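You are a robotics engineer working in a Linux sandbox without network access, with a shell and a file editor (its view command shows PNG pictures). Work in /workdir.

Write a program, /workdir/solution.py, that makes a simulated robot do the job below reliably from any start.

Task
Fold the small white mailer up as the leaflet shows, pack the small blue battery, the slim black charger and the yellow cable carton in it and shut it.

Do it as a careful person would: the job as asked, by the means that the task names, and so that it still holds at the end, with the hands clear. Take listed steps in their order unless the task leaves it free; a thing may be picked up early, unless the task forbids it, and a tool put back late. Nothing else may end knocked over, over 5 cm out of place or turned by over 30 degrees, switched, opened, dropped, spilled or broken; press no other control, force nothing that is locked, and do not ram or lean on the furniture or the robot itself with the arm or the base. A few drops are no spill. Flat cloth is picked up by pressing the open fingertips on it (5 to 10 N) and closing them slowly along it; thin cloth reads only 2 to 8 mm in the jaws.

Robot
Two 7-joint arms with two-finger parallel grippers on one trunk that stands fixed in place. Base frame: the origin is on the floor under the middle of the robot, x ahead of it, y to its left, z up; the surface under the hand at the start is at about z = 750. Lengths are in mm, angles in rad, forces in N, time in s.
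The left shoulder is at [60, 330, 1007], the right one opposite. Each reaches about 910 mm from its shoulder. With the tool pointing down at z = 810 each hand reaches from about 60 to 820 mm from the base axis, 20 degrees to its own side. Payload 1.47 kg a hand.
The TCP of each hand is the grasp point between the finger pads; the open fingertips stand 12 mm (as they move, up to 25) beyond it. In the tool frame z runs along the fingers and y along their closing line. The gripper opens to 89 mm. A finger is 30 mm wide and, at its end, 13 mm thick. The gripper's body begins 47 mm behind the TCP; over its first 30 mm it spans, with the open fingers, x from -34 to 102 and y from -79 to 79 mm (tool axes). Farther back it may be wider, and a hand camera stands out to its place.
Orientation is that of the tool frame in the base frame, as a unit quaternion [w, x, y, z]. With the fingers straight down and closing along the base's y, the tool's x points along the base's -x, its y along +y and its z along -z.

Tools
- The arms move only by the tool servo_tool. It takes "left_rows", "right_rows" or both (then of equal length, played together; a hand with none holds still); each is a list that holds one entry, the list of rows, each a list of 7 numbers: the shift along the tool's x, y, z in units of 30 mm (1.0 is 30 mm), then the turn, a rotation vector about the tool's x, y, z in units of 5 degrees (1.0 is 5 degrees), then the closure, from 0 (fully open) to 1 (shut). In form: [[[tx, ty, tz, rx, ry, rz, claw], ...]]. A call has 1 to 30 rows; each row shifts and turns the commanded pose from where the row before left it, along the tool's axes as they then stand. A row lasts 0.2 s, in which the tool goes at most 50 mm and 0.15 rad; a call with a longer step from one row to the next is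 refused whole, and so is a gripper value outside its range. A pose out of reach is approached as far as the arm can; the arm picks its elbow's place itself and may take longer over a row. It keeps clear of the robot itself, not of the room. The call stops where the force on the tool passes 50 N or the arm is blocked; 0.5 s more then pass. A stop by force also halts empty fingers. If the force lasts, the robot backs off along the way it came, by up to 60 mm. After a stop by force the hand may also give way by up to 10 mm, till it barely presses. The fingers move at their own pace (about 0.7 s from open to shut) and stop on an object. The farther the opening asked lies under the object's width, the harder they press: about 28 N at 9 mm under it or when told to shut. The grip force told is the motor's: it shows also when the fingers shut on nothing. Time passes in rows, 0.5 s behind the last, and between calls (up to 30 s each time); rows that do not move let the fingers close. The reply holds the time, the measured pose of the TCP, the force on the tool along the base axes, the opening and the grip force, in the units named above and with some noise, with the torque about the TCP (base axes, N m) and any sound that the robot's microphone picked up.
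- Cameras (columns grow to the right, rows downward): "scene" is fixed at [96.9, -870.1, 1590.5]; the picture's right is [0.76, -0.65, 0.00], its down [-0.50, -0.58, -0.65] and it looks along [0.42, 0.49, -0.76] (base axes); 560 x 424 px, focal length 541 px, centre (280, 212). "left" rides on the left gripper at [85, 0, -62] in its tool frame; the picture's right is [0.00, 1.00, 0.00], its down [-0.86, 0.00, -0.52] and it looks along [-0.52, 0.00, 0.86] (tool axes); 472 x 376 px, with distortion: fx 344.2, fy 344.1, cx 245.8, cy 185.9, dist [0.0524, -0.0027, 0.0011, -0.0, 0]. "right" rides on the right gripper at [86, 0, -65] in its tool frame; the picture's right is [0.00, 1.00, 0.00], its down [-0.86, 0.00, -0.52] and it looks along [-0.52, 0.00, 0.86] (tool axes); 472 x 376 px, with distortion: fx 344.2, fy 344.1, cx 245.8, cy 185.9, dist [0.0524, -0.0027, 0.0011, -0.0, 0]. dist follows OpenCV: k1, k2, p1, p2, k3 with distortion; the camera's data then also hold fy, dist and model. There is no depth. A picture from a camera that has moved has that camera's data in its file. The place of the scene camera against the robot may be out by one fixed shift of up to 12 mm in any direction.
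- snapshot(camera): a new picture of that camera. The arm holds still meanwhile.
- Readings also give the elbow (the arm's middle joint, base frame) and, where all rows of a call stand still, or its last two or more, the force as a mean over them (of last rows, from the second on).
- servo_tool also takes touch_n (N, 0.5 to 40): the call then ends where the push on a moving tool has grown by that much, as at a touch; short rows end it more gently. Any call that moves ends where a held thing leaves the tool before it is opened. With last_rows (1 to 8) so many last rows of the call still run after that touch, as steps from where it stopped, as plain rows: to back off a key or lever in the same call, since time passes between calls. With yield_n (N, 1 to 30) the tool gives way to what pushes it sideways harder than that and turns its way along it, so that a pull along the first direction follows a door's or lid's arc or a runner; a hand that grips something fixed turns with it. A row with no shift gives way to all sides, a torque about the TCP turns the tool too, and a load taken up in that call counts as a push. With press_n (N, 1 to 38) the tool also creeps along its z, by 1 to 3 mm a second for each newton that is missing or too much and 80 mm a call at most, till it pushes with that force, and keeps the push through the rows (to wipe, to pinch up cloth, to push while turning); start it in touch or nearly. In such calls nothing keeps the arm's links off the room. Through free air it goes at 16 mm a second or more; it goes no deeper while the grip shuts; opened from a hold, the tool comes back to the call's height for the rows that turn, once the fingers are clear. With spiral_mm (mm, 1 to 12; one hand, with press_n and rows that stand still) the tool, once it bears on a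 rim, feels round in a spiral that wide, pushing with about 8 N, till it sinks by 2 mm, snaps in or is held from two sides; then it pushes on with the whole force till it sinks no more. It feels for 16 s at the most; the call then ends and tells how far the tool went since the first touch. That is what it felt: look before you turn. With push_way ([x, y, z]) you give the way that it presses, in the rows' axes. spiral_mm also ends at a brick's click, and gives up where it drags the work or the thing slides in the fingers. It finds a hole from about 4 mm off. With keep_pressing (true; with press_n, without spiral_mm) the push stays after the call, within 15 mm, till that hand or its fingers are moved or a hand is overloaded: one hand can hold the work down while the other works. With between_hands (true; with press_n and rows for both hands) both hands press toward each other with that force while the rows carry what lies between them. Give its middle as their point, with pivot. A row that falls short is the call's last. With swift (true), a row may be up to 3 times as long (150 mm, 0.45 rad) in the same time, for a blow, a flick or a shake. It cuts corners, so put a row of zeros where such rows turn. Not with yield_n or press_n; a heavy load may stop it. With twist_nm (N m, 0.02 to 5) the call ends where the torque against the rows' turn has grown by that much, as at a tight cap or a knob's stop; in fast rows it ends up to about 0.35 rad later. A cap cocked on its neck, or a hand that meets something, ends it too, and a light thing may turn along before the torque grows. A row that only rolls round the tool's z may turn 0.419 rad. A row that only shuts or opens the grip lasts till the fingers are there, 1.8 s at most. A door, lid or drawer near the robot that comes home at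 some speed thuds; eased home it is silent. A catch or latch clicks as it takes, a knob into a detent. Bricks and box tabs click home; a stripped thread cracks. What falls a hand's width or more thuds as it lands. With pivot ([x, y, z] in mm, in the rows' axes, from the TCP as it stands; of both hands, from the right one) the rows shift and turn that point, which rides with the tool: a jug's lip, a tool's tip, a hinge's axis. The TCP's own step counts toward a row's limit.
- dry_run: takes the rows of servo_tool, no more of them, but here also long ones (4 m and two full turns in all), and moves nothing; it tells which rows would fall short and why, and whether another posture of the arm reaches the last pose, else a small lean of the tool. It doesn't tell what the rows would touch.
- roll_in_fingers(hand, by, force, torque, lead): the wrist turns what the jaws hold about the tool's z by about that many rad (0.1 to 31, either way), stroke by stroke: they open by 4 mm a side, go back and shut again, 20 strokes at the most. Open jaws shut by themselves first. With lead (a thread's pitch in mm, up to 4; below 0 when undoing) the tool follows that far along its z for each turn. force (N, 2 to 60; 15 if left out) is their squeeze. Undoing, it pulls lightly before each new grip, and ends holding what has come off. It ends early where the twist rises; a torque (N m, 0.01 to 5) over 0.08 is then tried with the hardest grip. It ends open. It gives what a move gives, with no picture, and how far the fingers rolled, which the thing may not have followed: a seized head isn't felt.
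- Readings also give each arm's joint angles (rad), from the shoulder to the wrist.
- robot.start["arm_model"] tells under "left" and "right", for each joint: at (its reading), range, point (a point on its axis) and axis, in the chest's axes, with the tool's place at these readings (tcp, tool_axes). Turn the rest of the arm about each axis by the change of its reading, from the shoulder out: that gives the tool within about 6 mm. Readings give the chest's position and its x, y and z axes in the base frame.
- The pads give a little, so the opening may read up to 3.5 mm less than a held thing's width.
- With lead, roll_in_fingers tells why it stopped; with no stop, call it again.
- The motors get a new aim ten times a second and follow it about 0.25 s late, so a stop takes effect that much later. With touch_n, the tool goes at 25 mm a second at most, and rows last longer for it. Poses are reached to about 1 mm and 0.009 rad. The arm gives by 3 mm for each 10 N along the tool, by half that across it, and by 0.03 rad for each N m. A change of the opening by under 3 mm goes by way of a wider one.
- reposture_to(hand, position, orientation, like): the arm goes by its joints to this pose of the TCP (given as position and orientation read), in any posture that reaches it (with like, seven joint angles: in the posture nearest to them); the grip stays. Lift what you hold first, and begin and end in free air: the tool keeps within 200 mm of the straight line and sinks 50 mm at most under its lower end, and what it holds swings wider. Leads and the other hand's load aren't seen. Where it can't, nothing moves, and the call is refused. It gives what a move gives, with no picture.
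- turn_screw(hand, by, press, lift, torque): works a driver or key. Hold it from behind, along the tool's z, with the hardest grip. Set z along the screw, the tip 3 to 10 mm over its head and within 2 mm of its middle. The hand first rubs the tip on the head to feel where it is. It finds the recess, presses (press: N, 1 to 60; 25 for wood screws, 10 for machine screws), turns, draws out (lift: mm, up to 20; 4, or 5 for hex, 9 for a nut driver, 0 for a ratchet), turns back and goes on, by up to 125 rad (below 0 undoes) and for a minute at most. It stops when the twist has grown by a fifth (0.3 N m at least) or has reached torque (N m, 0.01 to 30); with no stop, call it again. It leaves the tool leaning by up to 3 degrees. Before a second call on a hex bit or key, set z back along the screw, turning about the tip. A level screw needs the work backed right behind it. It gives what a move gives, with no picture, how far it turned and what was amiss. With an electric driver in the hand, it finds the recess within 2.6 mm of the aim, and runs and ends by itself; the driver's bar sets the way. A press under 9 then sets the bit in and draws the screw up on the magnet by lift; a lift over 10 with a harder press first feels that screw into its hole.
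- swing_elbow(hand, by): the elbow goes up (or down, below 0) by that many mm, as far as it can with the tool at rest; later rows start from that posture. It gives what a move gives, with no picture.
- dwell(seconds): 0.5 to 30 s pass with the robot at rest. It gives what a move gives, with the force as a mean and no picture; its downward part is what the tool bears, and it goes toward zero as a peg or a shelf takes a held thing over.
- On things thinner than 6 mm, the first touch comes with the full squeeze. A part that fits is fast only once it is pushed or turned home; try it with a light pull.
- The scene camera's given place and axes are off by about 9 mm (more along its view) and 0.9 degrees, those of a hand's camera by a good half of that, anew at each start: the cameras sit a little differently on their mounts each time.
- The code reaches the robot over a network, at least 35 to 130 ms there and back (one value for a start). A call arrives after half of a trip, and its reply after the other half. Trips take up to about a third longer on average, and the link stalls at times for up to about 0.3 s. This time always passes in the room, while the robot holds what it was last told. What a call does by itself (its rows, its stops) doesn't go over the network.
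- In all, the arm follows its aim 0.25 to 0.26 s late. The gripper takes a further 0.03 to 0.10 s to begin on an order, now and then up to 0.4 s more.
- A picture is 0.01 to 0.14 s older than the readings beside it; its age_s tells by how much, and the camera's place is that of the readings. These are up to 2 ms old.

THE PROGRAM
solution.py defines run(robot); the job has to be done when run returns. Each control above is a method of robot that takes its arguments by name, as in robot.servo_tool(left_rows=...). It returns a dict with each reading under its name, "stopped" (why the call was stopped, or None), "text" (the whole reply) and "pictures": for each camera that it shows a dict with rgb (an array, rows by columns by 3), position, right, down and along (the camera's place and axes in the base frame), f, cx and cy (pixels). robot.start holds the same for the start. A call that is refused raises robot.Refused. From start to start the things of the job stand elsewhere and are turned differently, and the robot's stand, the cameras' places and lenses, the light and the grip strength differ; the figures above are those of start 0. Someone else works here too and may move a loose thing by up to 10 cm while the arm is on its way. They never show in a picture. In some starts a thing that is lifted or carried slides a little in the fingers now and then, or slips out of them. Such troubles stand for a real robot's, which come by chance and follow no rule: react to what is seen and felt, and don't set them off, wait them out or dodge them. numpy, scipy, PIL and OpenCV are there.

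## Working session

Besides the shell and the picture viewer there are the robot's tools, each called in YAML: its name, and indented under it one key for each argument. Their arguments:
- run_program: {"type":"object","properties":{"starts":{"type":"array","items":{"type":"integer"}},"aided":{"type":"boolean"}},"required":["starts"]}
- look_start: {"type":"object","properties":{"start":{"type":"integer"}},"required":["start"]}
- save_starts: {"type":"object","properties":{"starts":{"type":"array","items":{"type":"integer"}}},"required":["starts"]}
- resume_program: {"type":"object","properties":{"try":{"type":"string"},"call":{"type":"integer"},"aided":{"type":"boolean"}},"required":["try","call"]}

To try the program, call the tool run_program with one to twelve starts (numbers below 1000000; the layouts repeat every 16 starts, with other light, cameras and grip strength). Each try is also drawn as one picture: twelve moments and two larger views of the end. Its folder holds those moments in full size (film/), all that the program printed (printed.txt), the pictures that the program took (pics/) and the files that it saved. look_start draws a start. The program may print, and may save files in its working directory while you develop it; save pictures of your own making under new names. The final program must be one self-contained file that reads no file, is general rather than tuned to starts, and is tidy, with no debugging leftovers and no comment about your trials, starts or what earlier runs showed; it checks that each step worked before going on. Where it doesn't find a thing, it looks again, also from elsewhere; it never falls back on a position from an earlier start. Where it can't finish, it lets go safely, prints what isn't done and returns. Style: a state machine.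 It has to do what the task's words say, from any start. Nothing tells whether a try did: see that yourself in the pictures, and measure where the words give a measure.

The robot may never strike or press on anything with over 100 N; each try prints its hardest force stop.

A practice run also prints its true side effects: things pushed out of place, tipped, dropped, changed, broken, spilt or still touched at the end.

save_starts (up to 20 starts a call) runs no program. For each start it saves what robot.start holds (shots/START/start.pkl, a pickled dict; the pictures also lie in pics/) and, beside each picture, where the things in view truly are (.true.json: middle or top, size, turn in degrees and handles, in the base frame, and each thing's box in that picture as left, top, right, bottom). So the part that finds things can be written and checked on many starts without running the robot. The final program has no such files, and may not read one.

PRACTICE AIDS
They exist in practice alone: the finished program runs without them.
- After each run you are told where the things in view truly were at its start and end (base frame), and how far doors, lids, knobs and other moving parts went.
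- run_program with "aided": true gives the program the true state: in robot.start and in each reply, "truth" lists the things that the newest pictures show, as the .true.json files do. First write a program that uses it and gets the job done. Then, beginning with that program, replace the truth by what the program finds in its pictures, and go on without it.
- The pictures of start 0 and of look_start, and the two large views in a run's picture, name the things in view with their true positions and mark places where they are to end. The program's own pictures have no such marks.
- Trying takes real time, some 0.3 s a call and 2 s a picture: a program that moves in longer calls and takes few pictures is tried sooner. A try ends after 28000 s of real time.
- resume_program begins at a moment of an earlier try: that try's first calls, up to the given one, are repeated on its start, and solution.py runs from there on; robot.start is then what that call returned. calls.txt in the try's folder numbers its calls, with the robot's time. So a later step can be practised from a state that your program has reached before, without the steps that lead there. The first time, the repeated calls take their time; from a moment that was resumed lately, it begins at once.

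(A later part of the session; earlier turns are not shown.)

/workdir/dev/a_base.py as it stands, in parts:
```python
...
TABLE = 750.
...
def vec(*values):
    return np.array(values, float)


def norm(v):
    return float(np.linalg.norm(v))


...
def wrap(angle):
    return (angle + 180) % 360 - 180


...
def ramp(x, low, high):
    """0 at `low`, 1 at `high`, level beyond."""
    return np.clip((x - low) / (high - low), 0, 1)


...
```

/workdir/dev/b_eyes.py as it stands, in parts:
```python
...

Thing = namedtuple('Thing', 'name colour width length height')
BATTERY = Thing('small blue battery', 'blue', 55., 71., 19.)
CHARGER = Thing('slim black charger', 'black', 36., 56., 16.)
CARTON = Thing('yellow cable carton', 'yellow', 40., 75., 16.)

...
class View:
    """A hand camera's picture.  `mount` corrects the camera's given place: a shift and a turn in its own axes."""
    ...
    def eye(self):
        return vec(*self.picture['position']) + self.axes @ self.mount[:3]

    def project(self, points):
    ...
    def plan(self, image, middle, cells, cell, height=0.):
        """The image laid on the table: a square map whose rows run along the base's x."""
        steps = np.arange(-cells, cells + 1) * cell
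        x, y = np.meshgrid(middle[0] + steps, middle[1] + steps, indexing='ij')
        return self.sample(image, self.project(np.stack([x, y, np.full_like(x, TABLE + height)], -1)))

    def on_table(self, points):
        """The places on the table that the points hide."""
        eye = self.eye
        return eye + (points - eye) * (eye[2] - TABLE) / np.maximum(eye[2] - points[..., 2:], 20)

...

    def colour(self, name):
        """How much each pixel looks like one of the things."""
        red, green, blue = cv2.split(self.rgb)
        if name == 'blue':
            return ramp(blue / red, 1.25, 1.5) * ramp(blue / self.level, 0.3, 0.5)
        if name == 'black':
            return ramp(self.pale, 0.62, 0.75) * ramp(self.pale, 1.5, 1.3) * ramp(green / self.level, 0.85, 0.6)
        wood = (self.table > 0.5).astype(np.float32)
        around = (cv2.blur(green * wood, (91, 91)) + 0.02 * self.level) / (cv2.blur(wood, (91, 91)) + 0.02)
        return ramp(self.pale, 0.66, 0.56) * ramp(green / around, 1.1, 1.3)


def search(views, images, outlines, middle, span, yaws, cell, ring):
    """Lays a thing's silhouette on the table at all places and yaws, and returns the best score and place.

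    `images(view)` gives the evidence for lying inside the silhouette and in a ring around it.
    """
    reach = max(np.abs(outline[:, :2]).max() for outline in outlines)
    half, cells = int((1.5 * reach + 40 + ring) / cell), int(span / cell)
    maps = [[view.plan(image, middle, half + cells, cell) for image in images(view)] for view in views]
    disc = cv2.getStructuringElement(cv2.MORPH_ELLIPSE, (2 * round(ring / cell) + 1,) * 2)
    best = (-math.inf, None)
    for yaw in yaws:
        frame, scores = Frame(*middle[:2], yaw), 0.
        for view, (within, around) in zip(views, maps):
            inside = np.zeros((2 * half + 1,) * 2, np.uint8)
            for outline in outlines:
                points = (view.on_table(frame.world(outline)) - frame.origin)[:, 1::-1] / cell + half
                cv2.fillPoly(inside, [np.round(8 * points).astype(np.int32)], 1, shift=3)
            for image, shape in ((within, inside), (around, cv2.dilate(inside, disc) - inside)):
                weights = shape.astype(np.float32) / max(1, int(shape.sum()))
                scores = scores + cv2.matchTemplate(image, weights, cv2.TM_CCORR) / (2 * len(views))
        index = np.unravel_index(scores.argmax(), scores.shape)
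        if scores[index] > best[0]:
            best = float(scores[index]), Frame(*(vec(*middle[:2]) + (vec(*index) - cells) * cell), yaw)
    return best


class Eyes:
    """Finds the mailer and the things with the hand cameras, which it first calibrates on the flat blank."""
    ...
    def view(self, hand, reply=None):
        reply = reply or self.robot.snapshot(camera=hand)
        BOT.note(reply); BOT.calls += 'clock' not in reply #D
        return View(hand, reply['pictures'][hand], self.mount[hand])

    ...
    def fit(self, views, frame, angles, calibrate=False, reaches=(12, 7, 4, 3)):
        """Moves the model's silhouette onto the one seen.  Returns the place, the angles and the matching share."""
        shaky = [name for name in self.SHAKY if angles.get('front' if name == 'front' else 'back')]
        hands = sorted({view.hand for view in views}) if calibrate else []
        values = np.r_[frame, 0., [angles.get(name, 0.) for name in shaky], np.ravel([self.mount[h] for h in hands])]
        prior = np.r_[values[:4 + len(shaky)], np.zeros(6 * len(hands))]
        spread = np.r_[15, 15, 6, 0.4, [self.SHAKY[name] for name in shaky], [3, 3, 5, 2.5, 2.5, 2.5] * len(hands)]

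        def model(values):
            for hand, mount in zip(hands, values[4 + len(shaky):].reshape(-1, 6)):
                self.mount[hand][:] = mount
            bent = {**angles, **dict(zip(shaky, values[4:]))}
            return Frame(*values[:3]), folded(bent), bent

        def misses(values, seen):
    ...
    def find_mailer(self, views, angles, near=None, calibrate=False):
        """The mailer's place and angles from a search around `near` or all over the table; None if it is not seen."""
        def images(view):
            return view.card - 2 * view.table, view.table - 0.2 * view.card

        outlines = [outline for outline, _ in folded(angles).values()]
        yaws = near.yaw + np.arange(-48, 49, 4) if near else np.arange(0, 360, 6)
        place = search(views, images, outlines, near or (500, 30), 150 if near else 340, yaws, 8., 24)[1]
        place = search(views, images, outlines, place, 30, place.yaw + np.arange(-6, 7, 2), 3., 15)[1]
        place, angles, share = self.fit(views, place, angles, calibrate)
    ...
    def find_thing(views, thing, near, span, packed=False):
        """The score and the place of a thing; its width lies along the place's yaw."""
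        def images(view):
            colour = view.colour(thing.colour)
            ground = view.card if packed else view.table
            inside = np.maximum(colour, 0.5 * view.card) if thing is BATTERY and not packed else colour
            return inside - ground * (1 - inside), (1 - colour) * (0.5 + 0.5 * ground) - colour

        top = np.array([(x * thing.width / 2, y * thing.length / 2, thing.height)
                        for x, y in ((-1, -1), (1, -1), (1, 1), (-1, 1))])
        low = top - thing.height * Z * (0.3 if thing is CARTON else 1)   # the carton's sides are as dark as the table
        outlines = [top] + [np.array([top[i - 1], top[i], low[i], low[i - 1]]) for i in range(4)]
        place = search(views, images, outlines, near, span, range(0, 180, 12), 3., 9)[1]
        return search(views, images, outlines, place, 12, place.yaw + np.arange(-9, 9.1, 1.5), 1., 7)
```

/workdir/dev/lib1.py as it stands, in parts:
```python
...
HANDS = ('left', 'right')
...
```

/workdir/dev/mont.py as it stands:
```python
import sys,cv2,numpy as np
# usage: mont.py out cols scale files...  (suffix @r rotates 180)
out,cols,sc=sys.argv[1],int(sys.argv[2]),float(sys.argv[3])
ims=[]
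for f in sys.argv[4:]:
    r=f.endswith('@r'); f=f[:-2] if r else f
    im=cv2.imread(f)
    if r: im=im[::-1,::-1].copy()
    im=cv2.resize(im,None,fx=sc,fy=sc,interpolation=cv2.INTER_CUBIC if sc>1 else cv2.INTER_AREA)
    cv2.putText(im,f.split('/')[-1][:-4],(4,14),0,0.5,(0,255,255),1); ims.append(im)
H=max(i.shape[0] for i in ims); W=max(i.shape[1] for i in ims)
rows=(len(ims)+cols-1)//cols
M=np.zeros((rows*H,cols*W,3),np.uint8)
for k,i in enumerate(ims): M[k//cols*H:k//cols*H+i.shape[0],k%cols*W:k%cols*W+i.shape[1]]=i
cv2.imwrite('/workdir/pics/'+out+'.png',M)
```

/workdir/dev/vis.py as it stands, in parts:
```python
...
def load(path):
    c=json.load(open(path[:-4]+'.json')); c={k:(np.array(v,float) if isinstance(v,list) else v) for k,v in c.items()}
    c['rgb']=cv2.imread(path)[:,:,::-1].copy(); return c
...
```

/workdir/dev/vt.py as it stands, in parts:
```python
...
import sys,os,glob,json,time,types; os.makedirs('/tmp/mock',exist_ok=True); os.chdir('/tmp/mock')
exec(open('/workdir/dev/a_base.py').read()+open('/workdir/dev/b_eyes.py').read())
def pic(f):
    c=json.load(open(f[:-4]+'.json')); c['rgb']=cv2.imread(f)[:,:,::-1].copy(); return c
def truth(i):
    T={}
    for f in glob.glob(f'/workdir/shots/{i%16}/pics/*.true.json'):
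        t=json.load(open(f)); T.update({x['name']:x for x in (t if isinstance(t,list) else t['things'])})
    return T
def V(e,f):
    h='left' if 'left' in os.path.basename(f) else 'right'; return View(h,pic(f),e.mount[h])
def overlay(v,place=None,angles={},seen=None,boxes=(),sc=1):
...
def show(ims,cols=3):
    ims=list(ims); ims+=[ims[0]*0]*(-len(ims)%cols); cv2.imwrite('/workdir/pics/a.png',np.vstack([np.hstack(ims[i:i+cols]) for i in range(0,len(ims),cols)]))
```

```bash
cd /workdir; grep -l "reverse" runs/*/log.txt; f=$(grep -l "reverse" runs/*/log.txt | tail -1); echo $f; sed -E 's/\.[0-9]//g' $f | cut -c1-150 | head -60; sed -n '/^def run/,$p' $(dirname $f)/solution.py
```

```text
runs/028_start8/log.txt
runs/028_start8/log.txt
[4] touch t=7 l: (-5 11 9) F(-0 -0 0) w0  M=[0. 0. 1.] y-89 t0
[6] held t=9 l: (-5 11 8) F(-1 -4 27) w0 r: (18 -137 25) F(-0 0 -0) w0  M=[0. 0. 1.] y-89 t0
[10] push t=13 l: (-5 12 8) F(-5 -8 27) w0 r: (22 -130 0) F(-0 -0 -0) w0  M=[0. 0. 1.] y-89 t0
[11] push t=14 l: (-5 12 8) F(-0 -1 27) w0 r: (21 -129 0) F(0 -4 1) w0  M=[0. 0. 1.] y-89 t0
[12] push t=15 l: (-5 11 8) F(1 3 26) w0 r: (21 -129 0) F(1 -7 3) w0  M=[0. 0. 1.] y-89 t0
[13] push t=16 l: (-5 11 8) F(-0 2 30) w0 r: (21 -129 0) F(2 -12 2) w0  M=[0. 0. 1.] y-89 t0
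[14] up 2 t=18 l: (-5 11 8) F(-0 2 30) w0 r: (22 -129 2) F(2 -13 -0) w0 fw=1 M=[0. 0. 1.] y-89 t0
[15] up 7 t=19 l: (-5 12 8) F(-0 1 29) w0 r: (21 -128 8) F(2 -12 -1) w0 fw=7 M=[0. 0. 1.] y-89 t0
[16] up 17 t=20 l: (-5 12 8) F(-0 2 30) w0 r: (22 -126 18) F(2 -13 -0) w0 fw=16 M=[ 1. -0.  1.] y-89 t0
[17] up 29 t=21 l: (-5 12 8) F(0 3 29) w0 r: (22 -121 30) F(3 -15 3) w0 fw=29 M=[1. 1. 1.] y-89 t0
[18] up 42 t=22 l: (-5 12 8) F(-0 2 29) w0 r: (22 -113 42) F(6 -12 5) w0 fw=42 M=[1. 1. 1.] y-89 t0
[19] up 54 t=23 l: (-5 12 8) F(-0 3 30) w0 r: (22 -103 51) F(5 -12 12) w0 fw=54 M=[0. 1. 1.] y-89 t0
[20] behind t=25 l: (-5 12 8) F(-1 3 30) w0 r: (49 -137 7) F(0 0 0) w0 fw=23 M=[0. 1. 1.] y-89 t0
[21] 130 t=29 l: (-5 12 8) F(0 3 29) w0 r: (50 -30 41) F(1 -3 1) w0 fw=129 M=[0. 1. 1.] y-89 t0
[22] down t=30 l: (-5 12 8) F(-0 2 29) w0 r: (49 -28 33) F(0 -0 7) w0 fw=137 rfe=-3 lfe=-3 M=[0. 1. 1.] y-89 t0
[23] down t=31 l: (-5 12 8) F(-0 3 28) w0 r: (48 -27 29) F(1 -1 10) w0 fw=141 rfe=-12 lfe=-12 M=[0. 1. 1.] y-89 t0
[24] down t=32 l: (-5 12 8) F(-0 3 29) w0 r: (49 -25 26) F(2 -1 13) w0 fw=145 rfe=-21 lfe=-21 M=[0. 1. 1.] y-89 t0
[25] down t=34 l: (-5 12 8) F(0 2 29) w0 r: (48 -23 23) F(2 -1 16) w0 fw=148 rfe=-31 lfe=-31 M=[0. 1. 1.] y-89 t0
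[26] rest t=36 l: (-5 12 8) F(-0 3 29) w0 r: (51 -102 87) F(0 0 -0) w0 fw=82 rfe=-12 lfe=-12 M=[0. 1. 1.] y-89 t0
[28] pinched t=40 l: (-35 74 48) F(0 0 0) w0 r: (49 -49 5) F(-0 0 0) w2 fw=90 rfe=-12 M=[-1.  2.  2.] y-89 t0
[30] touch t=43 l: (-41 75 9) F(-0 0 1) w0 fw=90 rfe=-12 M=[-1.  2.  2.] y-89 t0
[32] back held t=45 l: (-40 75 8) F(-0 -3 22) w0 r: (49 -49 6) F(-1 2 0) w2 fw=89 rfe=-12 M=[-1.  2.  2.] y-89 t0
[33] reverse t=48 l: (-40 75 8) F(0 -4 22) w0 r: (49 -8 88) F(-0 0 -7) w2 fw=37 bw=53 rfe=-12 low=1 lfe=-12 M=[-2. 23. 43.] y-89 t53
[34] eased t=49 l: (-41 75 8) F(-0 -3 22) w0 r: (49 -42 45) F(-0 3 -2) w2 fw=67 bw=22 rfe=-12 row=1 low=1 lfe=-12 M=[-1.  6. 21.] y-89 t22
[35] let go t=52 l: (-50 88 83) F(0 0 0) w0 r: (48 -48 8) F(0 -0 1) w2 fw=89 rfe=-12 row=1 bw=19 M=[-2.  3.  3.] y-89 t1
[37] lifted t=55 l: (-229 -16 169) F(-0 -0 -0) w0 r: (34 41 80) F(0 0 -0) w2 fw=63 rfe=-12 row=1 lfe=-12 bw=19 low=1 M=[-17.  87.  53.] y-89 t27
[39] carried t=59 l: (-229 -16 169) F(-0 0 -0) w0 r: (49 -49 7) F(0 -0 0) w2 fw=89 rfe=-12 row=1 bw=19 lfe=-12 low=1 M=[-1.  2.  3.] y-90 t1
[42] touch t=64 l: (-172 -0 9) F(-0 -0 1) w0 fw=89 rfe=-12 lfe=-12 bw=18 M=[-1.  2.  2.] y-90 t0
[45] released t=68 l: (-172 -5 9) F(-0 1 6) w0 r: (52 -60 90) F(0 -0 -0) w41 lfe=-12 fw=80 rfe=-12 bw=18 M=[-1.  0.  2.] y-90 t0
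[47] behind t=72 l: (-172 -6 9) F(-0 0 7) w0 r: (34 289 55) F(-0 0 -0) w0 lfe=-12 fw=80 bw=18 M=[-1.  0.  2.] y-90 t0
[48] 118 t=76 l: (-172 -7 9) F(0 -2 7) w0 r: (34 -22 168) F(0 1 0) w0 tf=2 lfe=-12 l=9 bw=106 fw=80 M=[ -1. -19.   2.] y-95 t0
[49] 132 t=78 l: (-173 -6 9) F(-0 -0 9) w0 r: (35 30 40) F(-0 1 0) w0 bw=108 l=2 lfe=-12 M=[ -1. -21.   1.] y-96 t0
[50] down t=79 l: (-173 -6 9) F(-0 -1 8) w0 r: (34 31 31) F(0 2 1) w0 bw=108 l=2 lfe=-12 M=[ -1. -23.   1.] y-96 t0
[51] down t=80 l: (-172 -6 9) F(-0 -1 8) w0 r: (35 30 26) F(-0 1 2) w0 bw=108 l=2 lfe=-12 M=[ -1. -25.   1.] y-97 t0
[52] down t=81 l: (-172 -6 9) F(0 -1 8) w0 r: (35 30 21) F(0 0 1) w0 bw=108 l=2 lfe=-12 M=[ -2. -27.   1.] y-98 t0
[53] down t=82 l: (-173 -6 9) F(-0 -1 7) w0 r: (36 28 17) F(1 1 0) w0 bw=108 l=3 lfe=-12 M=[ -2. -29.   1.] y-98 t0
[55] rest t=87 l: (-172 -7 9) F(0 -0 8) w0 r: (34 141 226) F(0 -0 0) w0 lfe=-12 tf=1 l=1 fw=80 bw=53 M=[ -4. -47.   1.] y-104 t0
[57] pinched t=93 l: (-172 -7 9) F(0 -1 8) w0 r: (48 -50 9) F(0 0 0) w0 bw=53 fw=80 rfe=-12 lfe=-12 M=[ -4. -47.   1.] y-104 t0
[58] clamped t=94 l: (-172 -7 9) F(0 -0 8) w0 r: (49 -49 4) F(5 -5 20) w0 bw=53 fw=80 rfe=-12 lfe=-12 M=[ -4. -46.   1.] y-104 t0
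[61] behind t=98 l: (-121 82 15) F(-0 0 -0) w0 r: (48 -49 4) F(3 -5 20) w0 bw=53 fw=80 rfe=-12 M=[ -4. -46.   1.] y-104 t0
[62] ear 48 t=99 l: (-121 34 17) F(-1 -0 -0) w0 r: (48 -49 4) F(4 -5 20) w0 lbe=35 bw=59 fw=80 rfe=-12 M=[ -4. -46.   1.] y-104 t0
[63] ear 96 t=102 l: (-95 13 17) F(-2 -0 0) w0 r: (48 -49 4) F(3 -5 20) w0 lbe=88 bw=55 fw=80 rfe=-12 lfe=-12 M=[ -5. -46.   1.] y-104 t0
[64] ear 152 t=103 l: (-60 19 16) F(-0 -0 0) w0 r: (48 -48 4) F(4 -5 20) w0 lbe=153 bw=37 fw=80 rfe=-12 lfe=-12 M=[ -5. -45.   1.] y-104 t0
[65] rest t=106 l: (-152 40 27) F(-0 -0 -0) w0 r: (48 -48 4) F(4 -3 18) w0 bw=39 fw=80 rfe=-12 lbe=77 M=[ -5. -45.   1.] y-104 t0
   ODD 67 ['stopped in row 3 (right hand): the force on the tool passed its limit at 50 N (the readings are from after the stop); the commanded pose i
ABORT stopped
def run(robot):
    j = Job(robot); b = j.b; W, A = 'right', 'left'
    try:
        j.front_wall(W, 110)
        j.carry(W, (395, 20))
        j.back_wall(W)
        j.ears(A)
        j.unclamp(W, 7); b.fast({W: [j.park(W)]})
        b.fast({A: [b.shifted(A, (0, 0, 80)), j.jaws(A, 42, 110, -8, 7)]}); j.clamp(A, 15, 7)
        j.ears(W); j.side_wall(W)
    except RuntimeError as e: log('ABORT', e)
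```

```bash
cd /workdir; sed -n '/^def run/,$p' runs/058_start0/solution.py; cat runs/058_start0/log.txt; ls runs/058_start0/pics; python3 - <<'E'
import pickle,numpy as np
for i in range(16):
    s=pickle.load(open(f'/workdir/shots/{i}/start.pkl','rb'))
    print(i,np.round(s['left_position']),np.round(s['right_position']),s['left_orientation'],s['right_orientation'],np.round(s['left_joint angles'][6],1),np.round(s['right_joint angles'][6],1), s['chest position'])
print(np.round(s['arm_model']['left']['range'],2).tolist(), np.round(s['arm_model']['right']['range'],2).tolist()); print(np.round(s['arm_model']['left']['point']).tolist())
E
grep -h "heard\|side eff" -r runs/05[5-9]*/printed.txt | head -3; sed -n 1,12p runs/057_start8/calls.txt | cut -c1-200
```

```text
def run(robot):
    t0 = time.time(); b = Bot(robot); b.frame(0, 0, 0); R_, L_ = 'right', 'left'
    log('real start', t0)
    def view(h, x, y, z, cam, lean_to=0, lean=0): return tip_at((x, y, z), grip(cam, lean_to, lean), 0.)
    try:
        b.go({L_: [view(L_, 360, 130, 400, 180, 0, 12)], R_: [view(R_, 360, -130, 400, 180, 0, 12)]}, step=48, turn=0.14); b.say('a')
        b.snap(L_); b.snap(R_); b.snap('scene')
        b.go({L_: [view(L_, 480, 250, 330, 110, 0, 0)], R_: [view(R_, 480, -200, 330, 250, 0, 0)]}, step=48, turn=0.14); b.say('b')
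        b.snap(L_); b.snap(R_); b.snap('scene')
    except (RuntimeError, AssertionError) as e: log('ABORT', e)
    log('real end', time.time(), time.time() - t0, time.process_time())
real start 1797860703.5671763
[1] a t=1.7 l: (363.1 132.5 400.0) F(0.1 0.7 0.3) w88.9 r: (360.8 -130.2 399.7) F(-0.6 -0.5 -0.5) w88.9  M=[433. -15.   1.] y-122 t0
[6] b t=11.4 l: (480.1 248.6 329.3) F(0.4 -0.1 0.3) w88.9 r: (479.0 -201.0 330.1) F(-0.6 -0.7 -0.1) w88.9  M=[433. -15.   1.] y-122 t0
real end 1797860722.8779955 19.310819625854492 1.944684363
000_left.json
000_left.png
000_right.json
000_right.png
000_scene.json
000_scene.png
002_left.json
002_left.png
003_right.json
003_right.png
004_scene.json
004_scene.png
008_left.json
008_left.png
009_right.json
009_right.png
010_scene.json
010_scene.png
0 [452. 100. 993.] [ 413. -208. 1090.] [0.0, 0.0, 1.0, 0.0] [0.0, 0.0, 1.0, 0.0] -2.6 -2.4 [0.0, 0.1, 1006.9]
1 [ 381.   90. 1065.] [ 401. -231. 1054.] [0.0, 0.0, 1.0, 0.0] [0.0, 0.0, 1.0, 0.0] -2.5 -2.4 [0.0, -0.1, 1007.0]
2 [ 485.  225. 1001.] [ 433. -164. 1030.] [0.001, 0.0, 1.0, 0.0] [0.0, 0.0, 1.0, 0.0] -2.5 -2.4 [0.2, 0.1, 1006.9]
3 [ 386.   64. 1066.] [ 415. -204. 1079.] [0.001, 0.0, 1.0, -0.001] [0.0, 0.0, 1.0, 0.0] -2.5 -2.4 [0.1, -0.1, 1007.2]
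4 [ 417.  334. 1016.] [452. -97. 993.] [0.0, 0.0, 1.0, 0.0] [0.0, 0.0, 1.0, 0.0] 2.7 -2.6 [0.1, -0.0, 1007.1]
5 [492. 207. 983.] [ 426. -180. 1032.] [0.0, 0.0, 1.0, 0.0] [0.0, 0.0, 1.0, 0.0] -2.5 -2.4 [-0.0, -0.1, 1007.1]
6 [455. 218. 991.] [ 440. -145. 1054.] [0.0, 0.0, 1.0, 0.0] [0.0, 0.0, 1.0, 0.0] -2.6 -2.5 [0.1, -0.0, 1007.0]
7 [475. 261. 984.] [ 452.  -99. 1015.] [0.0, 0.0, 1.0, 0.0] [0.0, 0.0, 1.0, 0.0] -2.7 -2.6 [0.1, -0.1, 1007.1]
8 [ 442.  136. 1050.] [ 425. -184. 1076.] [0.0, 0.0, 1.0, 0.0] [0.001, 0.0, 1.0, 0.0] -2.6 -2.4 [-0.2, -0.0, 1007.0]
9 [ 382.  262. 1093.] [ 483. -626. 1012.] [0.0, 0.0, 1.0, 0.0] [0.0, 0.0, 1.0, 0.0] -2.3 2.5 [-0.2, 0.1, 1006.9]
10 [ 421.  192. 1080.] [ 416. -202. 1082.] [0.0, 0.0, 1.0, 0.0] [0.0, 0.0, 1.0, 0.0] -2.7 -2.4 [-0.2, 0.2, 1007.2]
11 [ 455.   85. 1025.] [ 376. -270. 1077.] [0.0, 0.0, 1.0, 0.0] [0.0, 0.0, 1.0, 0.0] -2.6 -2.4 [0.0, 0.1, 1006.9]
12 [ 414.  208. 1057.] [ 424. -185. 1006.] [0.0, 0.0, 1.0, 0.0] [0.0, 0.0, 1.0, 0.0] -2.7 -2.4 [0.0, 0.1, 1007.0]
13 [ 493.  118. 1002.] [ 477. -338. 1051.] [0.0, 0.0, 1.0, 0.0] [0.0, 0.0, 1.0, 0.0] -2.7 2.9 [-0.0, -0.0, 1007.2]
14 [ 386.   64. 1059.] [ 385. -257. 1093.] [0.001, 0.0, 1.0, -0.001] [0.001, 0.001, 1.0, 0.0] -2.5 -2.4 [0.0, -0.0, 1007.1]
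15 [ 443.  135. 1054.] [ 503. -266. 1019.] [0.0, 0.0, 1.0, 0.0] [0.0, 0.0, 1.0, 0.0] -2.6 -2.8 [-0.2, -0.1, 1006.9]
[[-3.05, 3.05], [-2.02, 2.06], [-3.05, 3.05], [-0.05, 3.16], [-3.05, 3.05], [-1.66, 3.11], [-3.05, 3.05]] [[-3.05, 3.05], [-2.02, 2.06], [-3.05, 3.05], [-0.05, 3.16], [-3.05, 3.05], [-1.66, 3.11], [-3.05, 3.05]]
[[60.0, 330.0, 0.0], [60.0, 330.0, 0.0], [28.0, 374.0, 288.0], [73.0, 349.0, 297.0], [378.0, 174.0, 294.0], [378.0, 174.0, 294.0], [443.0, 135.0, 197.0]]
1 3.4 s servo_tool
2 4.8 s servo_tool
3 5.5 s servo_tool
4 7.7 s servo_tool
5 8.7 s servo_tool
6 9.6 s servo_tool
7 10.4 s servo_tool
8 12.0 s servo_tool
9 12.8 s servo_tool
10 13.8 s servo_tool
11 14.8 s servo_tool
12 15.8 s servo_tool
```

```bash
cd /workdir; python3 dev/mont.py a 4 0.8 runs/058_start1/pics/*_[lr]*.png runs/058_start3/pics/*_[lr]*.png; python3 -c "
import cv2; print(cv2.imread('/workdir/pics/a.png').shape)"
```

```text
(903, 1512, 3)
```

View /workdir/pics/a.png

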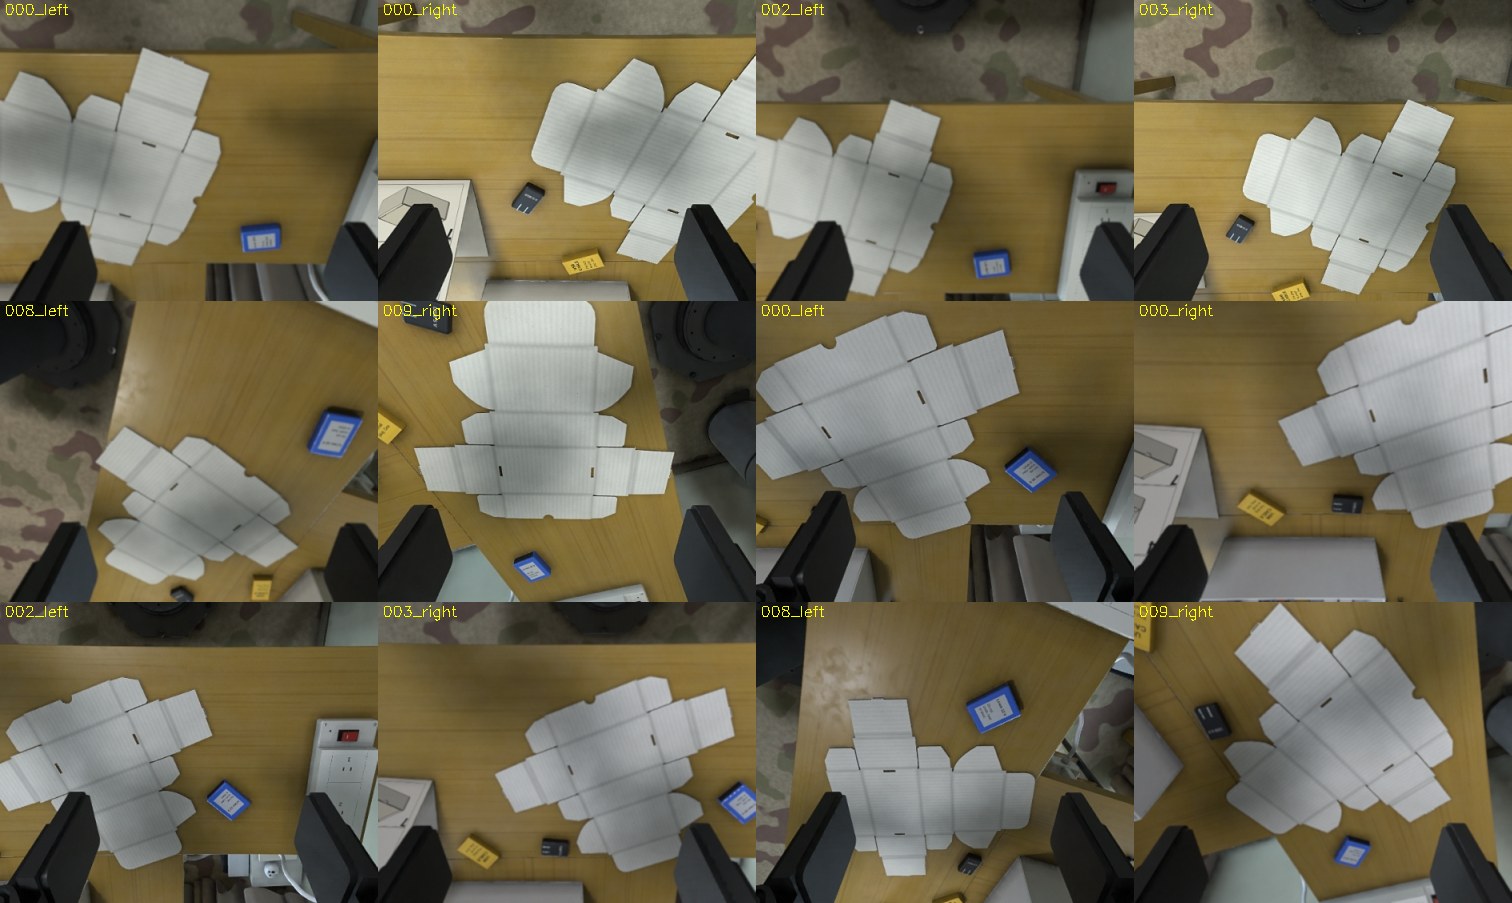

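```bash
cd /workdir; cat > /tmp/t2.py <<'E'
exec(open('/workdir/dev/vt.py').read())
print({k:{a:b for a,b in v.items() if a!='box'} for k,v in truth(3).items() if 'mailer' not in k and 'now' not in v})
for i in range(16):
    T=truth(i); o=[]
    L=[v for k,v in T.items() if 'leaf' in k or 'instr' in k]
    for t in (BATTERY,CHARGER,CARTON):
        c=T.get(t.name)
        o.append('%s'%(np.round([*c['centre'][:2],c['yaw']%180]).astype(int).tolist() if c else None))
    print(i,*o,[(k[:8],np.round(v['centre'][:2]).astype(int).tolist(),v['yaw']) for k,v in T.items() if 'mailer' not in k and 'now' not in v and k not in (BATTERY.name,CHARGER.name,CARTON.name) and 'centre' in v])
E
python3 /tmp/t2.py | cut -c1-1500
```

```text
{'small blue battery': {'name': 'small blue battery', 'centre': [569.0, 198.0, 759.0], 'size': [55.0, 71.0, 19.0], 'yaw': -42.0, 'tilt': 0, 'foot_top_z': [750.0, 769.0]}, 'slim black charger': {'name': 'slim black charger', 'centre': [677.0, -167.0, 758.0], 'size': [36.0, 56.0, 16.0], 'yaw': -6.0, 'tilt': 0, 'foot_top_z': [750.0, 766.0]}, 'yellow cable carton': {'name': 'yellow cable carton', 'centre': [684.0, -325.0, 758.0], 'size': [40.0, 75.0, 16.0], 'yaw': -42.0, 'tilt': 0, 'foot_top_z': [750.0, 766.0]}}
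0 [664, 162, 31] [604, -228, 71] [686, -320, 59] []
1 [719, 205, 9] [636, -304, 56] [799, -206, 21] []
2 [581, 199, 66] [581, -183, 5] [589, -277, 8] []
3 [569, 198, 138] [677, -167, 174] [684, -325, 138] []
4 [636, 347, 6] [627, -95, 46] [627, -180, 100] []
5 [587, 328, 175] [631, -311, 89] [707, -158, 69] []
6 [681, 348, 177] [795, -64, 151] [789, -208, 148] []
7 [525, 342, 60] [621, -92, 51] [520, -169, 13] []
8 [651, 280, 146] [575, -246, 107] [587, -321, 69] []
9 [635, 436, 129] [742, -61, 150] [733, -169, 28] []
10 [665, 170, 33] [704, -88, 33] [539, -253, 126] []
11 [708, 208, 17] [728, -272, 47] [795, -387, 101] []
12 [669, 242, 46] [610, -81, 92] [590, -194, 69] []
13 [528, 152, 45] [645, -216, 136] [636, -339, 124] []
14 [563, 220, 41] [561, -391, 63] [655, -299, 7] []
15 [532, 260, 156] [591, -328, 149] [651, -177, 134] []
```

```bash
cd /workdir; cat > /tmp/t2.py <<'E'
exec(open('/workdir/dev/vt.py').read())
ims=[]
for i in range(16):
    c=pic(f'/workdir/shots/{i}/pics/000_scene.png'); v=View('left',c,np.zeros(6))
    m=np.stack([v.plan(np.ascontiguousarray(c['rgb'][...,k]),(600,0),200,3.) for k in (2,1,0)],-1).astype('u1')[40:330][::-1,::-1].copy()
    for y in range(-600,601,200): cv2.putText(m,str(y),(200-y//3-12,285),0,.3,(0,255,255)); cv2.line(m,(200-y//3,275),(200-y//3,268),(0,255,255))
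    for x in range(200,1000,200): cv2.putText(m,str(x),(2,329-x//3+3),0,.3,(0,255,255))
    cv2.putText(m,str(i),(370,20),0,.6,(0,0,255),2); ims.append(m)
show(ims,4)
E
python3 /tmp/t2.py
```

```text
(no output)
```

View /workdir/pics/a.png

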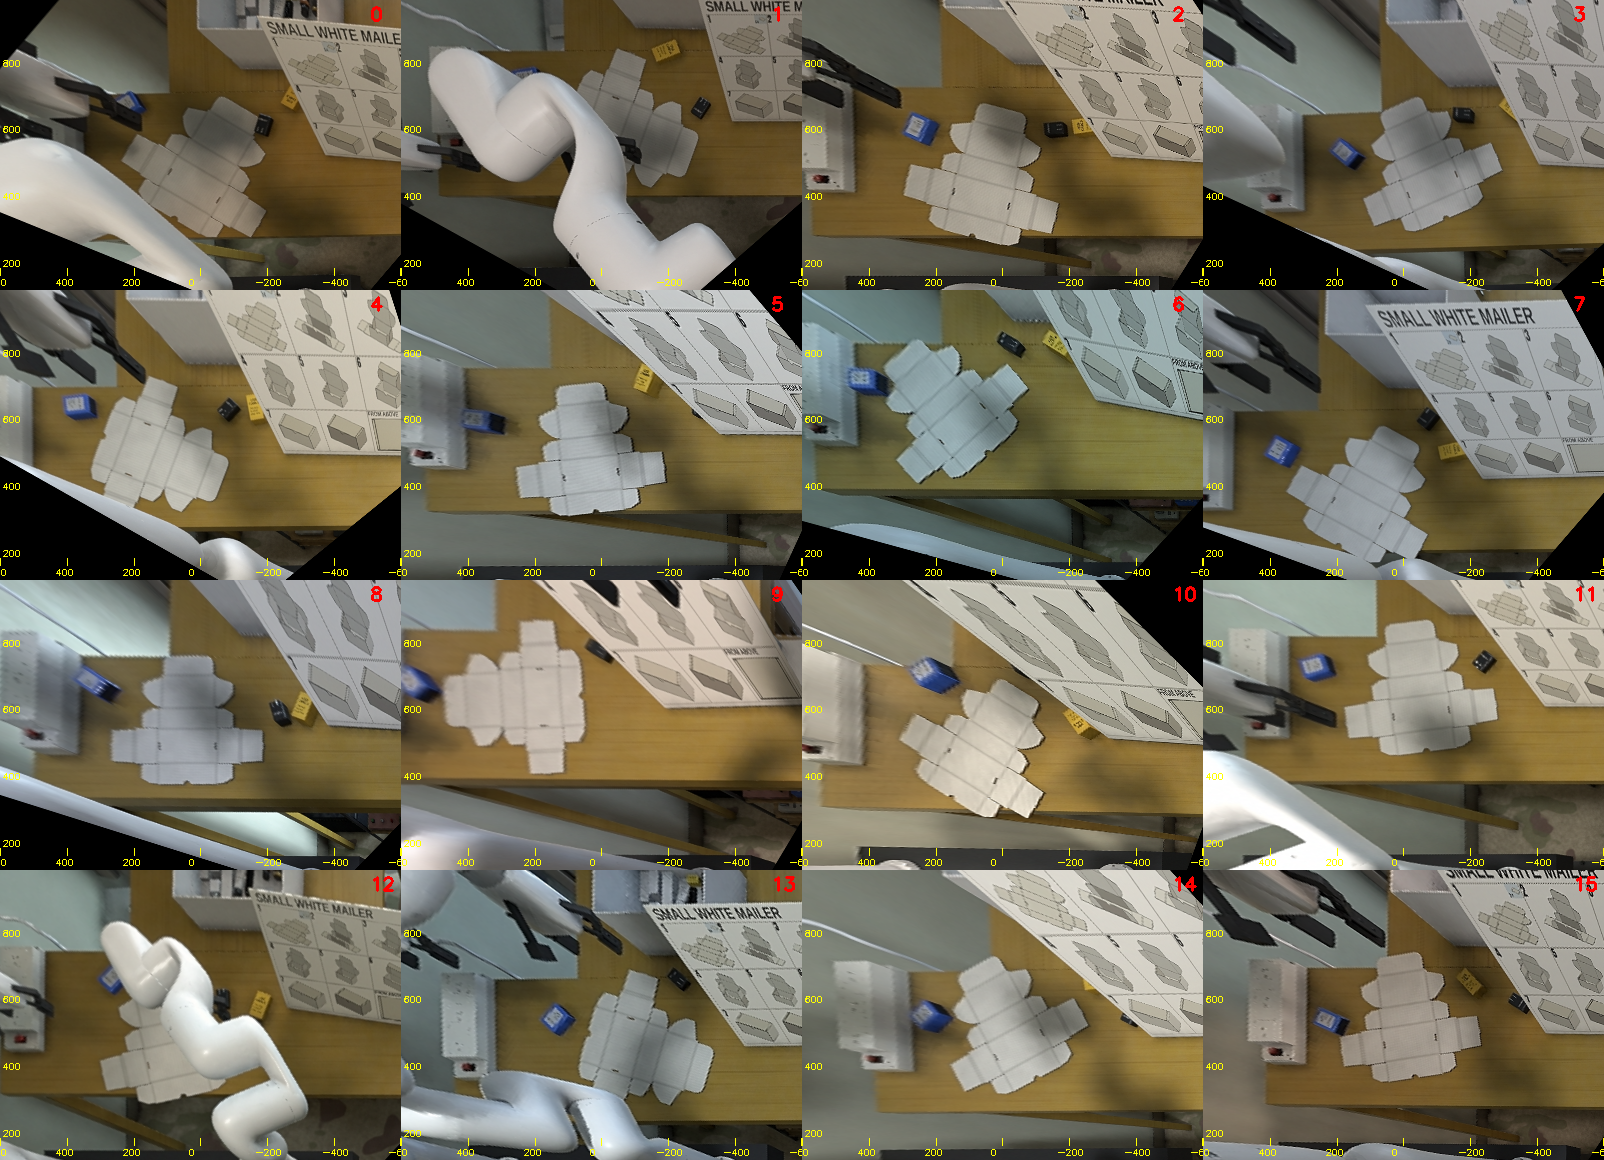

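```bash
cd /workdir
python3 - <<'E'
import re
p='/workdir/dev/b_eyes.py'; s=open(p).read()
old=s[s.index("        def images(view):\n            colour = view.colour(thing.colour)"):s.index("        top = np.array([(x * thing.width")]
new='''        def images(view):
            colour = view.colour(thing.colour)
            ground = view.card if packed else view.table
            label = cv2.morphologyEx(colour, cv2.MORPH_CLOSE, np.ones((view.pixels(near, thing.label),) * 2))
            return 1.5 * label - 0.5 - 0.5 * ground * (1 - label), (1 - colour) * (0.5 + 0.5 * ground) - colour

'''
s=s.replace(old,new)
s=s.replace("""Thing = namedtuple('Thing', 'name colour width length height')
BATTERY = Thing('small blue battery', 'blue', 55., 71., 19.)
CHARGER = Thing('slim black charger', 'black', 36., 56., 16.)
CARTON = Thing('yellow cable carton', 'yellow', 40., 75., 16.)""","""Thing = namedtuple('Thing', 'name colour width length height label')   # label: the width of the print on its top
BATTERY = Thing('small blue battery', 'blue', 55., 71., 19., 42.)
CHARGER = Thing('slim black charger', 'black', 36., 56., 16., 10.)
CARTON = Thing('yellow cable carton', 'yellow', 40., 75., 16., 12.)""")
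s=s.replace('''    def on_table(self, points):''','''    def pixels(self, place, length):
        """How many pixels a length on the table takes up, as an odd number."""
        return 1 + 2 * round(length / 2 * self.picture['f'] / norm(vec(*place[:2], TABLE) - self.eye))

    def on_table(self, points):''')
s=s.replace("[3, 3, 5, 2.5, 2.5, 2.5]","[3, 3, 9, 2.5, 2.5, 2.5]")
open(p,'w').write(s)
E
cat > /tmp/t2.py <<'E'
exec(open('/workdir/dev/vt.py').read())
for i in range(16):
    e=Eyes(None); T=truth(i); o=''
    for t in (BATTERY,CHARGER,CARTON):
        o+=' | '
        for h in HANDS:
            v=V(e,f'/workdir/shots/{i}/pics/000_{h}.png'); c=T[t.name]
            s,p=e.find_thing([v],t,(640,v.eye[1]),300); d=norm(vec(*p[:2])-c['centre'][:2]); px=v.project(vec(*c['centre']))
            o+=f"{s:.2f}{'*' if 15<px[0]<457 and 15<px[1]<361 else ' '}"+(f'({d:.0f},{wrap(2*(p.yaw-c["yaw"]))/2:.0f}) ' if d<30 else 'no     ')
    print(i,o)
E
time python3 /tmp/t2.py
```

```text
0  | 0.77*(14,-2) 0.13 no      | 0.45 no     0.75*(8,-4)  | 0.08 no     0.86*(9,-0) 
1  | 0.85*(7,-2) 0.13 no      | 0.53 no     0.72*(9,1)  | 0.16*no     0.82*(9,3) 
2  | 0.87*(5,0) 0.13 no      | 0.50 no     0.72*(3,2)  | 0.13 no     0.83*(6,-4) 
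3  | 0.81*(8,0) 0.13 no      | 0.47*no     0.79*(7,3)  | 0.16 no     0.85*(10,-2) 
4  | 0.88*(2,0) 0.12 no      | 0.51 no     0.78*(6,5)  | 0.15 no     0.90*(10,0) 
5  | 0.87*(11,0) 0.13 no      | 0.48 no     0.75*(7,-0)  | 0.16 no     0.87*(7,0) 
6  | 0.82*(1,0) 0.11 no      | 0.47*no     0.66*(15,-4)  | 0.16 no     0.80*(11,5) 
7  | 0.87*(8,2) 0.13 no      | 0.51 no     0.81*(4,2)  | 0.16 no     0.90*(2,2) 
8  | 0.83*(4,-0) 0.22 no      | 0.51 no     0.82*(4,-0)  | 0.13 no     0.89*(4,0) 
9  | 0.83*(3,0) 0.13 no      | 0.43*no     0.39 no      | 0.26 no     0.16 no     
10  | 0.83*(11,0) 0.13 no      | 0.48*(26,-20) 0.70*(7,-4)  | 0.16 no     0.88*(5,2) 
11  | 0.89*(8,-0) 0.13 no      | 0.45 no     0.73*(9,7)  | 0.16 no     0.83*(11,2) 
12  | 0.86*(3,-1) 0.13 no      | 0.66*no     0.80*(6,2)  | 0.16 no     0.80*(10,2) 
13  | 0.93*(2,0) 0.08 no      | 0.57 no     0.79*(11,-1)  | 0.16 no     0.81*(12,2) 
14  | 0.85*(4,1) 0.13 no      | 0.50 no     0.81*(2,0)  | 0.16 no     0.85*(3,-1) 
15  | 0.83*(10,2) 0.09 no      | 0.51 no     0.77*(5,2)  | 0.41 (7,2) 0.78*(2,-0) 
real	0m29.580s
user	0m26.948s
sys	0m1.164s
```

```bash
cd /workdir; cat > /tmp/t2.py <<'E'
exec(open('/workdir/dev/vt.py').read())
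ims=[]
for i,h in ((12,'left'),(13,'left'),(6,'right'),(1,'left')):
    e=Eyes(None); v=V(e,f'/workdir/shots/{i}/pics/000_{h}.png'); s,p=e.find_thing([v],CHARGER,(640,v.eye[1]),300)
    ims+=[overlay(v,boxes=[(CHARGER,p)]),cv2.cvtColor((v.colour('black')*255).astype('u1'),cv2.COLOR_GRAY2BGR)]
show(ims,4)
E
python3 /tmp/t2.py
```

```text
(no output)
```

View /workdir/pics/a.png

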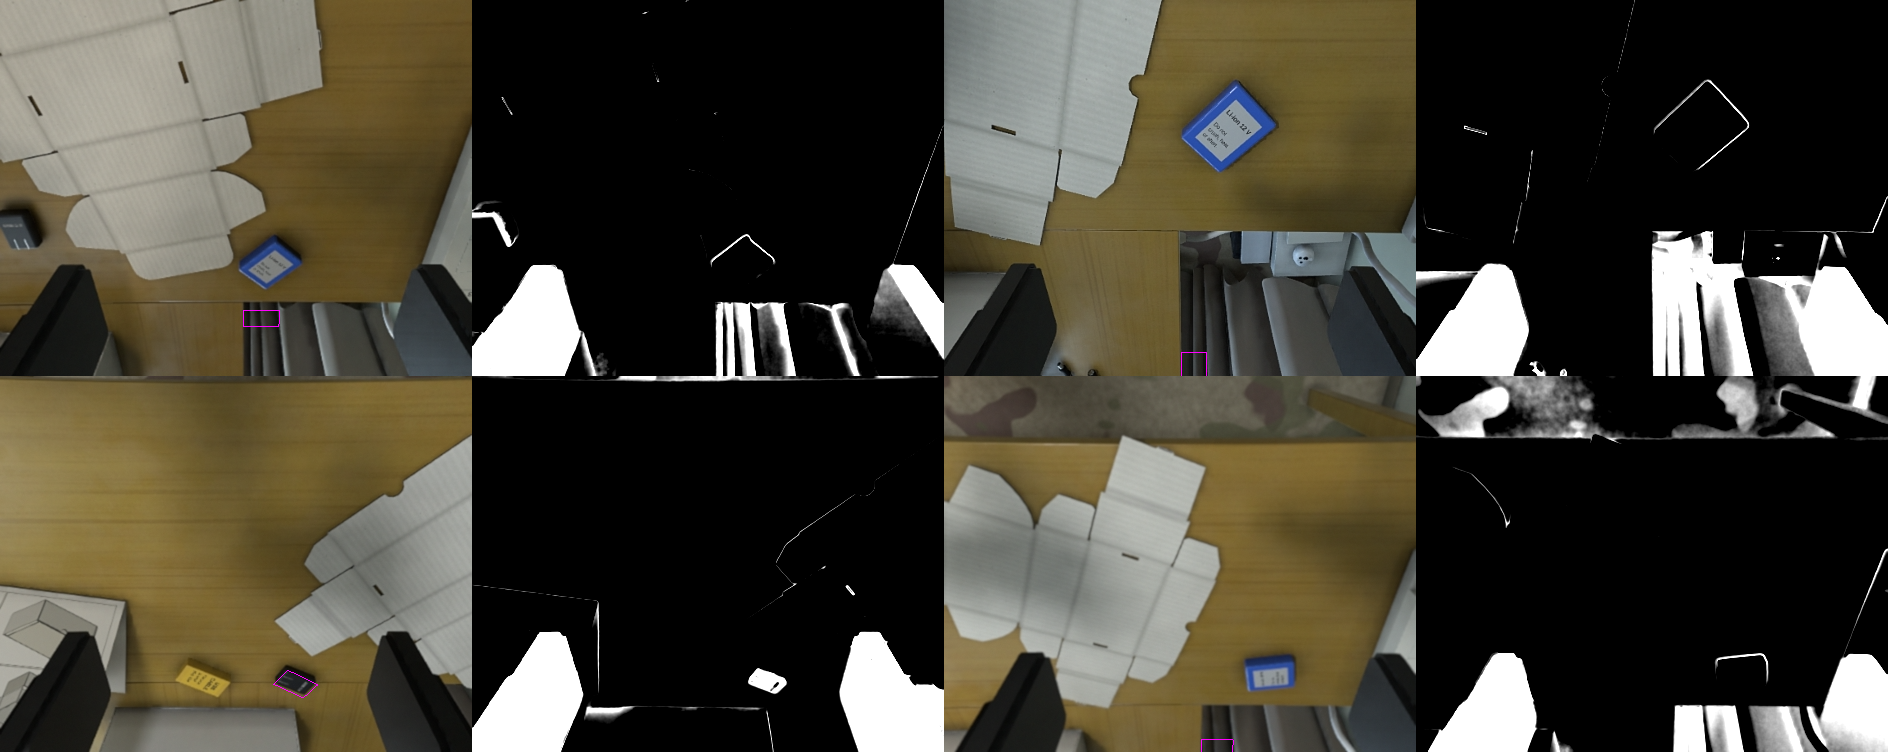

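```bash
cd /workdir; python3 - <<'E'
p='/workdir/dev/b_eyes.py'; s=open(p).read()
old=s[s.index("    def colour(self, name):"):s.index("def search(")]
new='''    def colour(self, name, ground):
        """How much each pixel looks like one of the things as it lies on this ground."""
        red, green, blue = cv2.split(self.rgb)
        if name == 'blue':
            return ramp(blue / red, 1.25, 1.5) * ramp(blue / self.level, 0.3, 0.5)
        known = (ground > 0.5).astype(np.float32)
        contrast = green * (cv2.blur(known, (91, 91)) + 0.02) / (cv2.blur(green * known, (91, 91)) + 0.02 * self.level)
        if name == 'black':
            return ramp(self.pale, 0.62, 0.75) * ramp(self.pale, 1.5, 1.3) * ramp(contrast, *(
                (0.7, 0.5) if ground is self.card else (1.0, 0.8)))
        return ramp(self.pale, 0.66, 0.56) * (1 if ground is self.card else ramp(contrast, 1.1, 1.3))


'''
s=s.replace(old,new)
old=s[s.index("        def images(view):\n            colour = view.colour(thing.colour)"):s.index("        top = np.array([(x * thing.width")]
new='''        def images(view):
            ground = view.card if packed else view.table
            colour = view.colour(thing.colour, ground)
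            whole = cv2.morphologyEx(colour, cv2.MORPH_CLOSE, np.ones((view.pixels(near, thing.label),) * 2))
            return 1.5 * whole - 0.5 - 0.5 * ground * (1 - whole), (1 - colour) * (1 if packed else ground) - colour

'''
s=s.replace(old,new)
open(p,'w').write(s)
E
cat > /tmp/t2.py <<'E'
exec(open('/workdir/dev/vt.py').read())
for i in range(16):
    e=Eyes(None); T=truth(i); o=''
    for t in (BATTERY,CHARGER,CARTON):
        o+=' | '
        for h in HANDS:
            v=V(e,f'/workdir/shots/{i}/pics/000_{h}.png'); c=T[t.name]
            s,p=e.find_thing([v],t,(640,v.eye[1]),300); d=norm(vec(*p[:2])-c['centre'][:2])
            o+=f"{s:.2f}"+(f'({d:.0f},{wrap(2*(p.yaw-c["yaw"]))/2:.0f}) ' if d<30 else '- ')
    print(i,o)
E
python3 /tmp/t2.py
```

```text
0  | 0.71(15,-2) 0.13-  | 0.41- 0.72(7,-4)  | 0.08- 0.86(9,-0) 
1  | 0.79(7,-2) 0.13-  | 0.45- 0.67(8,-4)  | 0.16- 0.82(9,3) 
2  | 0.83(5,0) 0.13-  | 0.49- 0.70(4,-4)  | 0.13- 0.83(6,-4) 
3  | 0.80(8,0) 0.12-  | 0.51- 0.80(8,2)  | 0.16- 0.84(10,-2) 
4  | 0.84(2,0) 0.10-  | 0.46- 0.77(6,4)  | 0.15- 0.88(11,-1) 
5  | 0.80(11,0) 0.13-  | 0.44- 0.78(7,-0)  | 0.16- 0.87(7,0) 
6  | 0.72(1,0) 0.11-  | 0.41- 0.66(15,-4)  | 0.16- 0.80(11,5) 
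7  | 0.87(8,2) 0.13-  | 0.50- 0.80(5,3)  | 0.16- 0.90(2,2) 
8  | 0.81(4,-0) 0.21-  | 0.50- 0.84(4,-0)  | 0.13- 0.88(4,0) 
9  | 0.79(3,0) 0.13-  | 0.45- 0.30-  | 0.26- 0.16- 
10  | 0.79(11,0) 0.13-  | 0.46(26,-24) 0.69(7,-4)  | 0.07- 0.88(5,2) 
11  | 0.87(8,-0) 0.12-  | 0.44- 0.75(9,1)  | 0.16- 0.83(11,-4) 
12  | 0.82(3,0) 0.13-  | 0.56- 0.81(6,1)  | 0.16- 0.71(8,0) 
13  | 0.91(2,0) 0.08-  | 0.48- 0.78(10,-1)  | 0.16- 0.80(12,2) 
14  | 0.78(4,1) 0.13-  | 0.49- 0.82(2,0)  | 0.16- 0.85(3,-1) 
15  | 0.81(10,2) 0.10-  | 0.50- 0.82(5,2)  | 0.40(7,2) 0.76(2,-0) 
```

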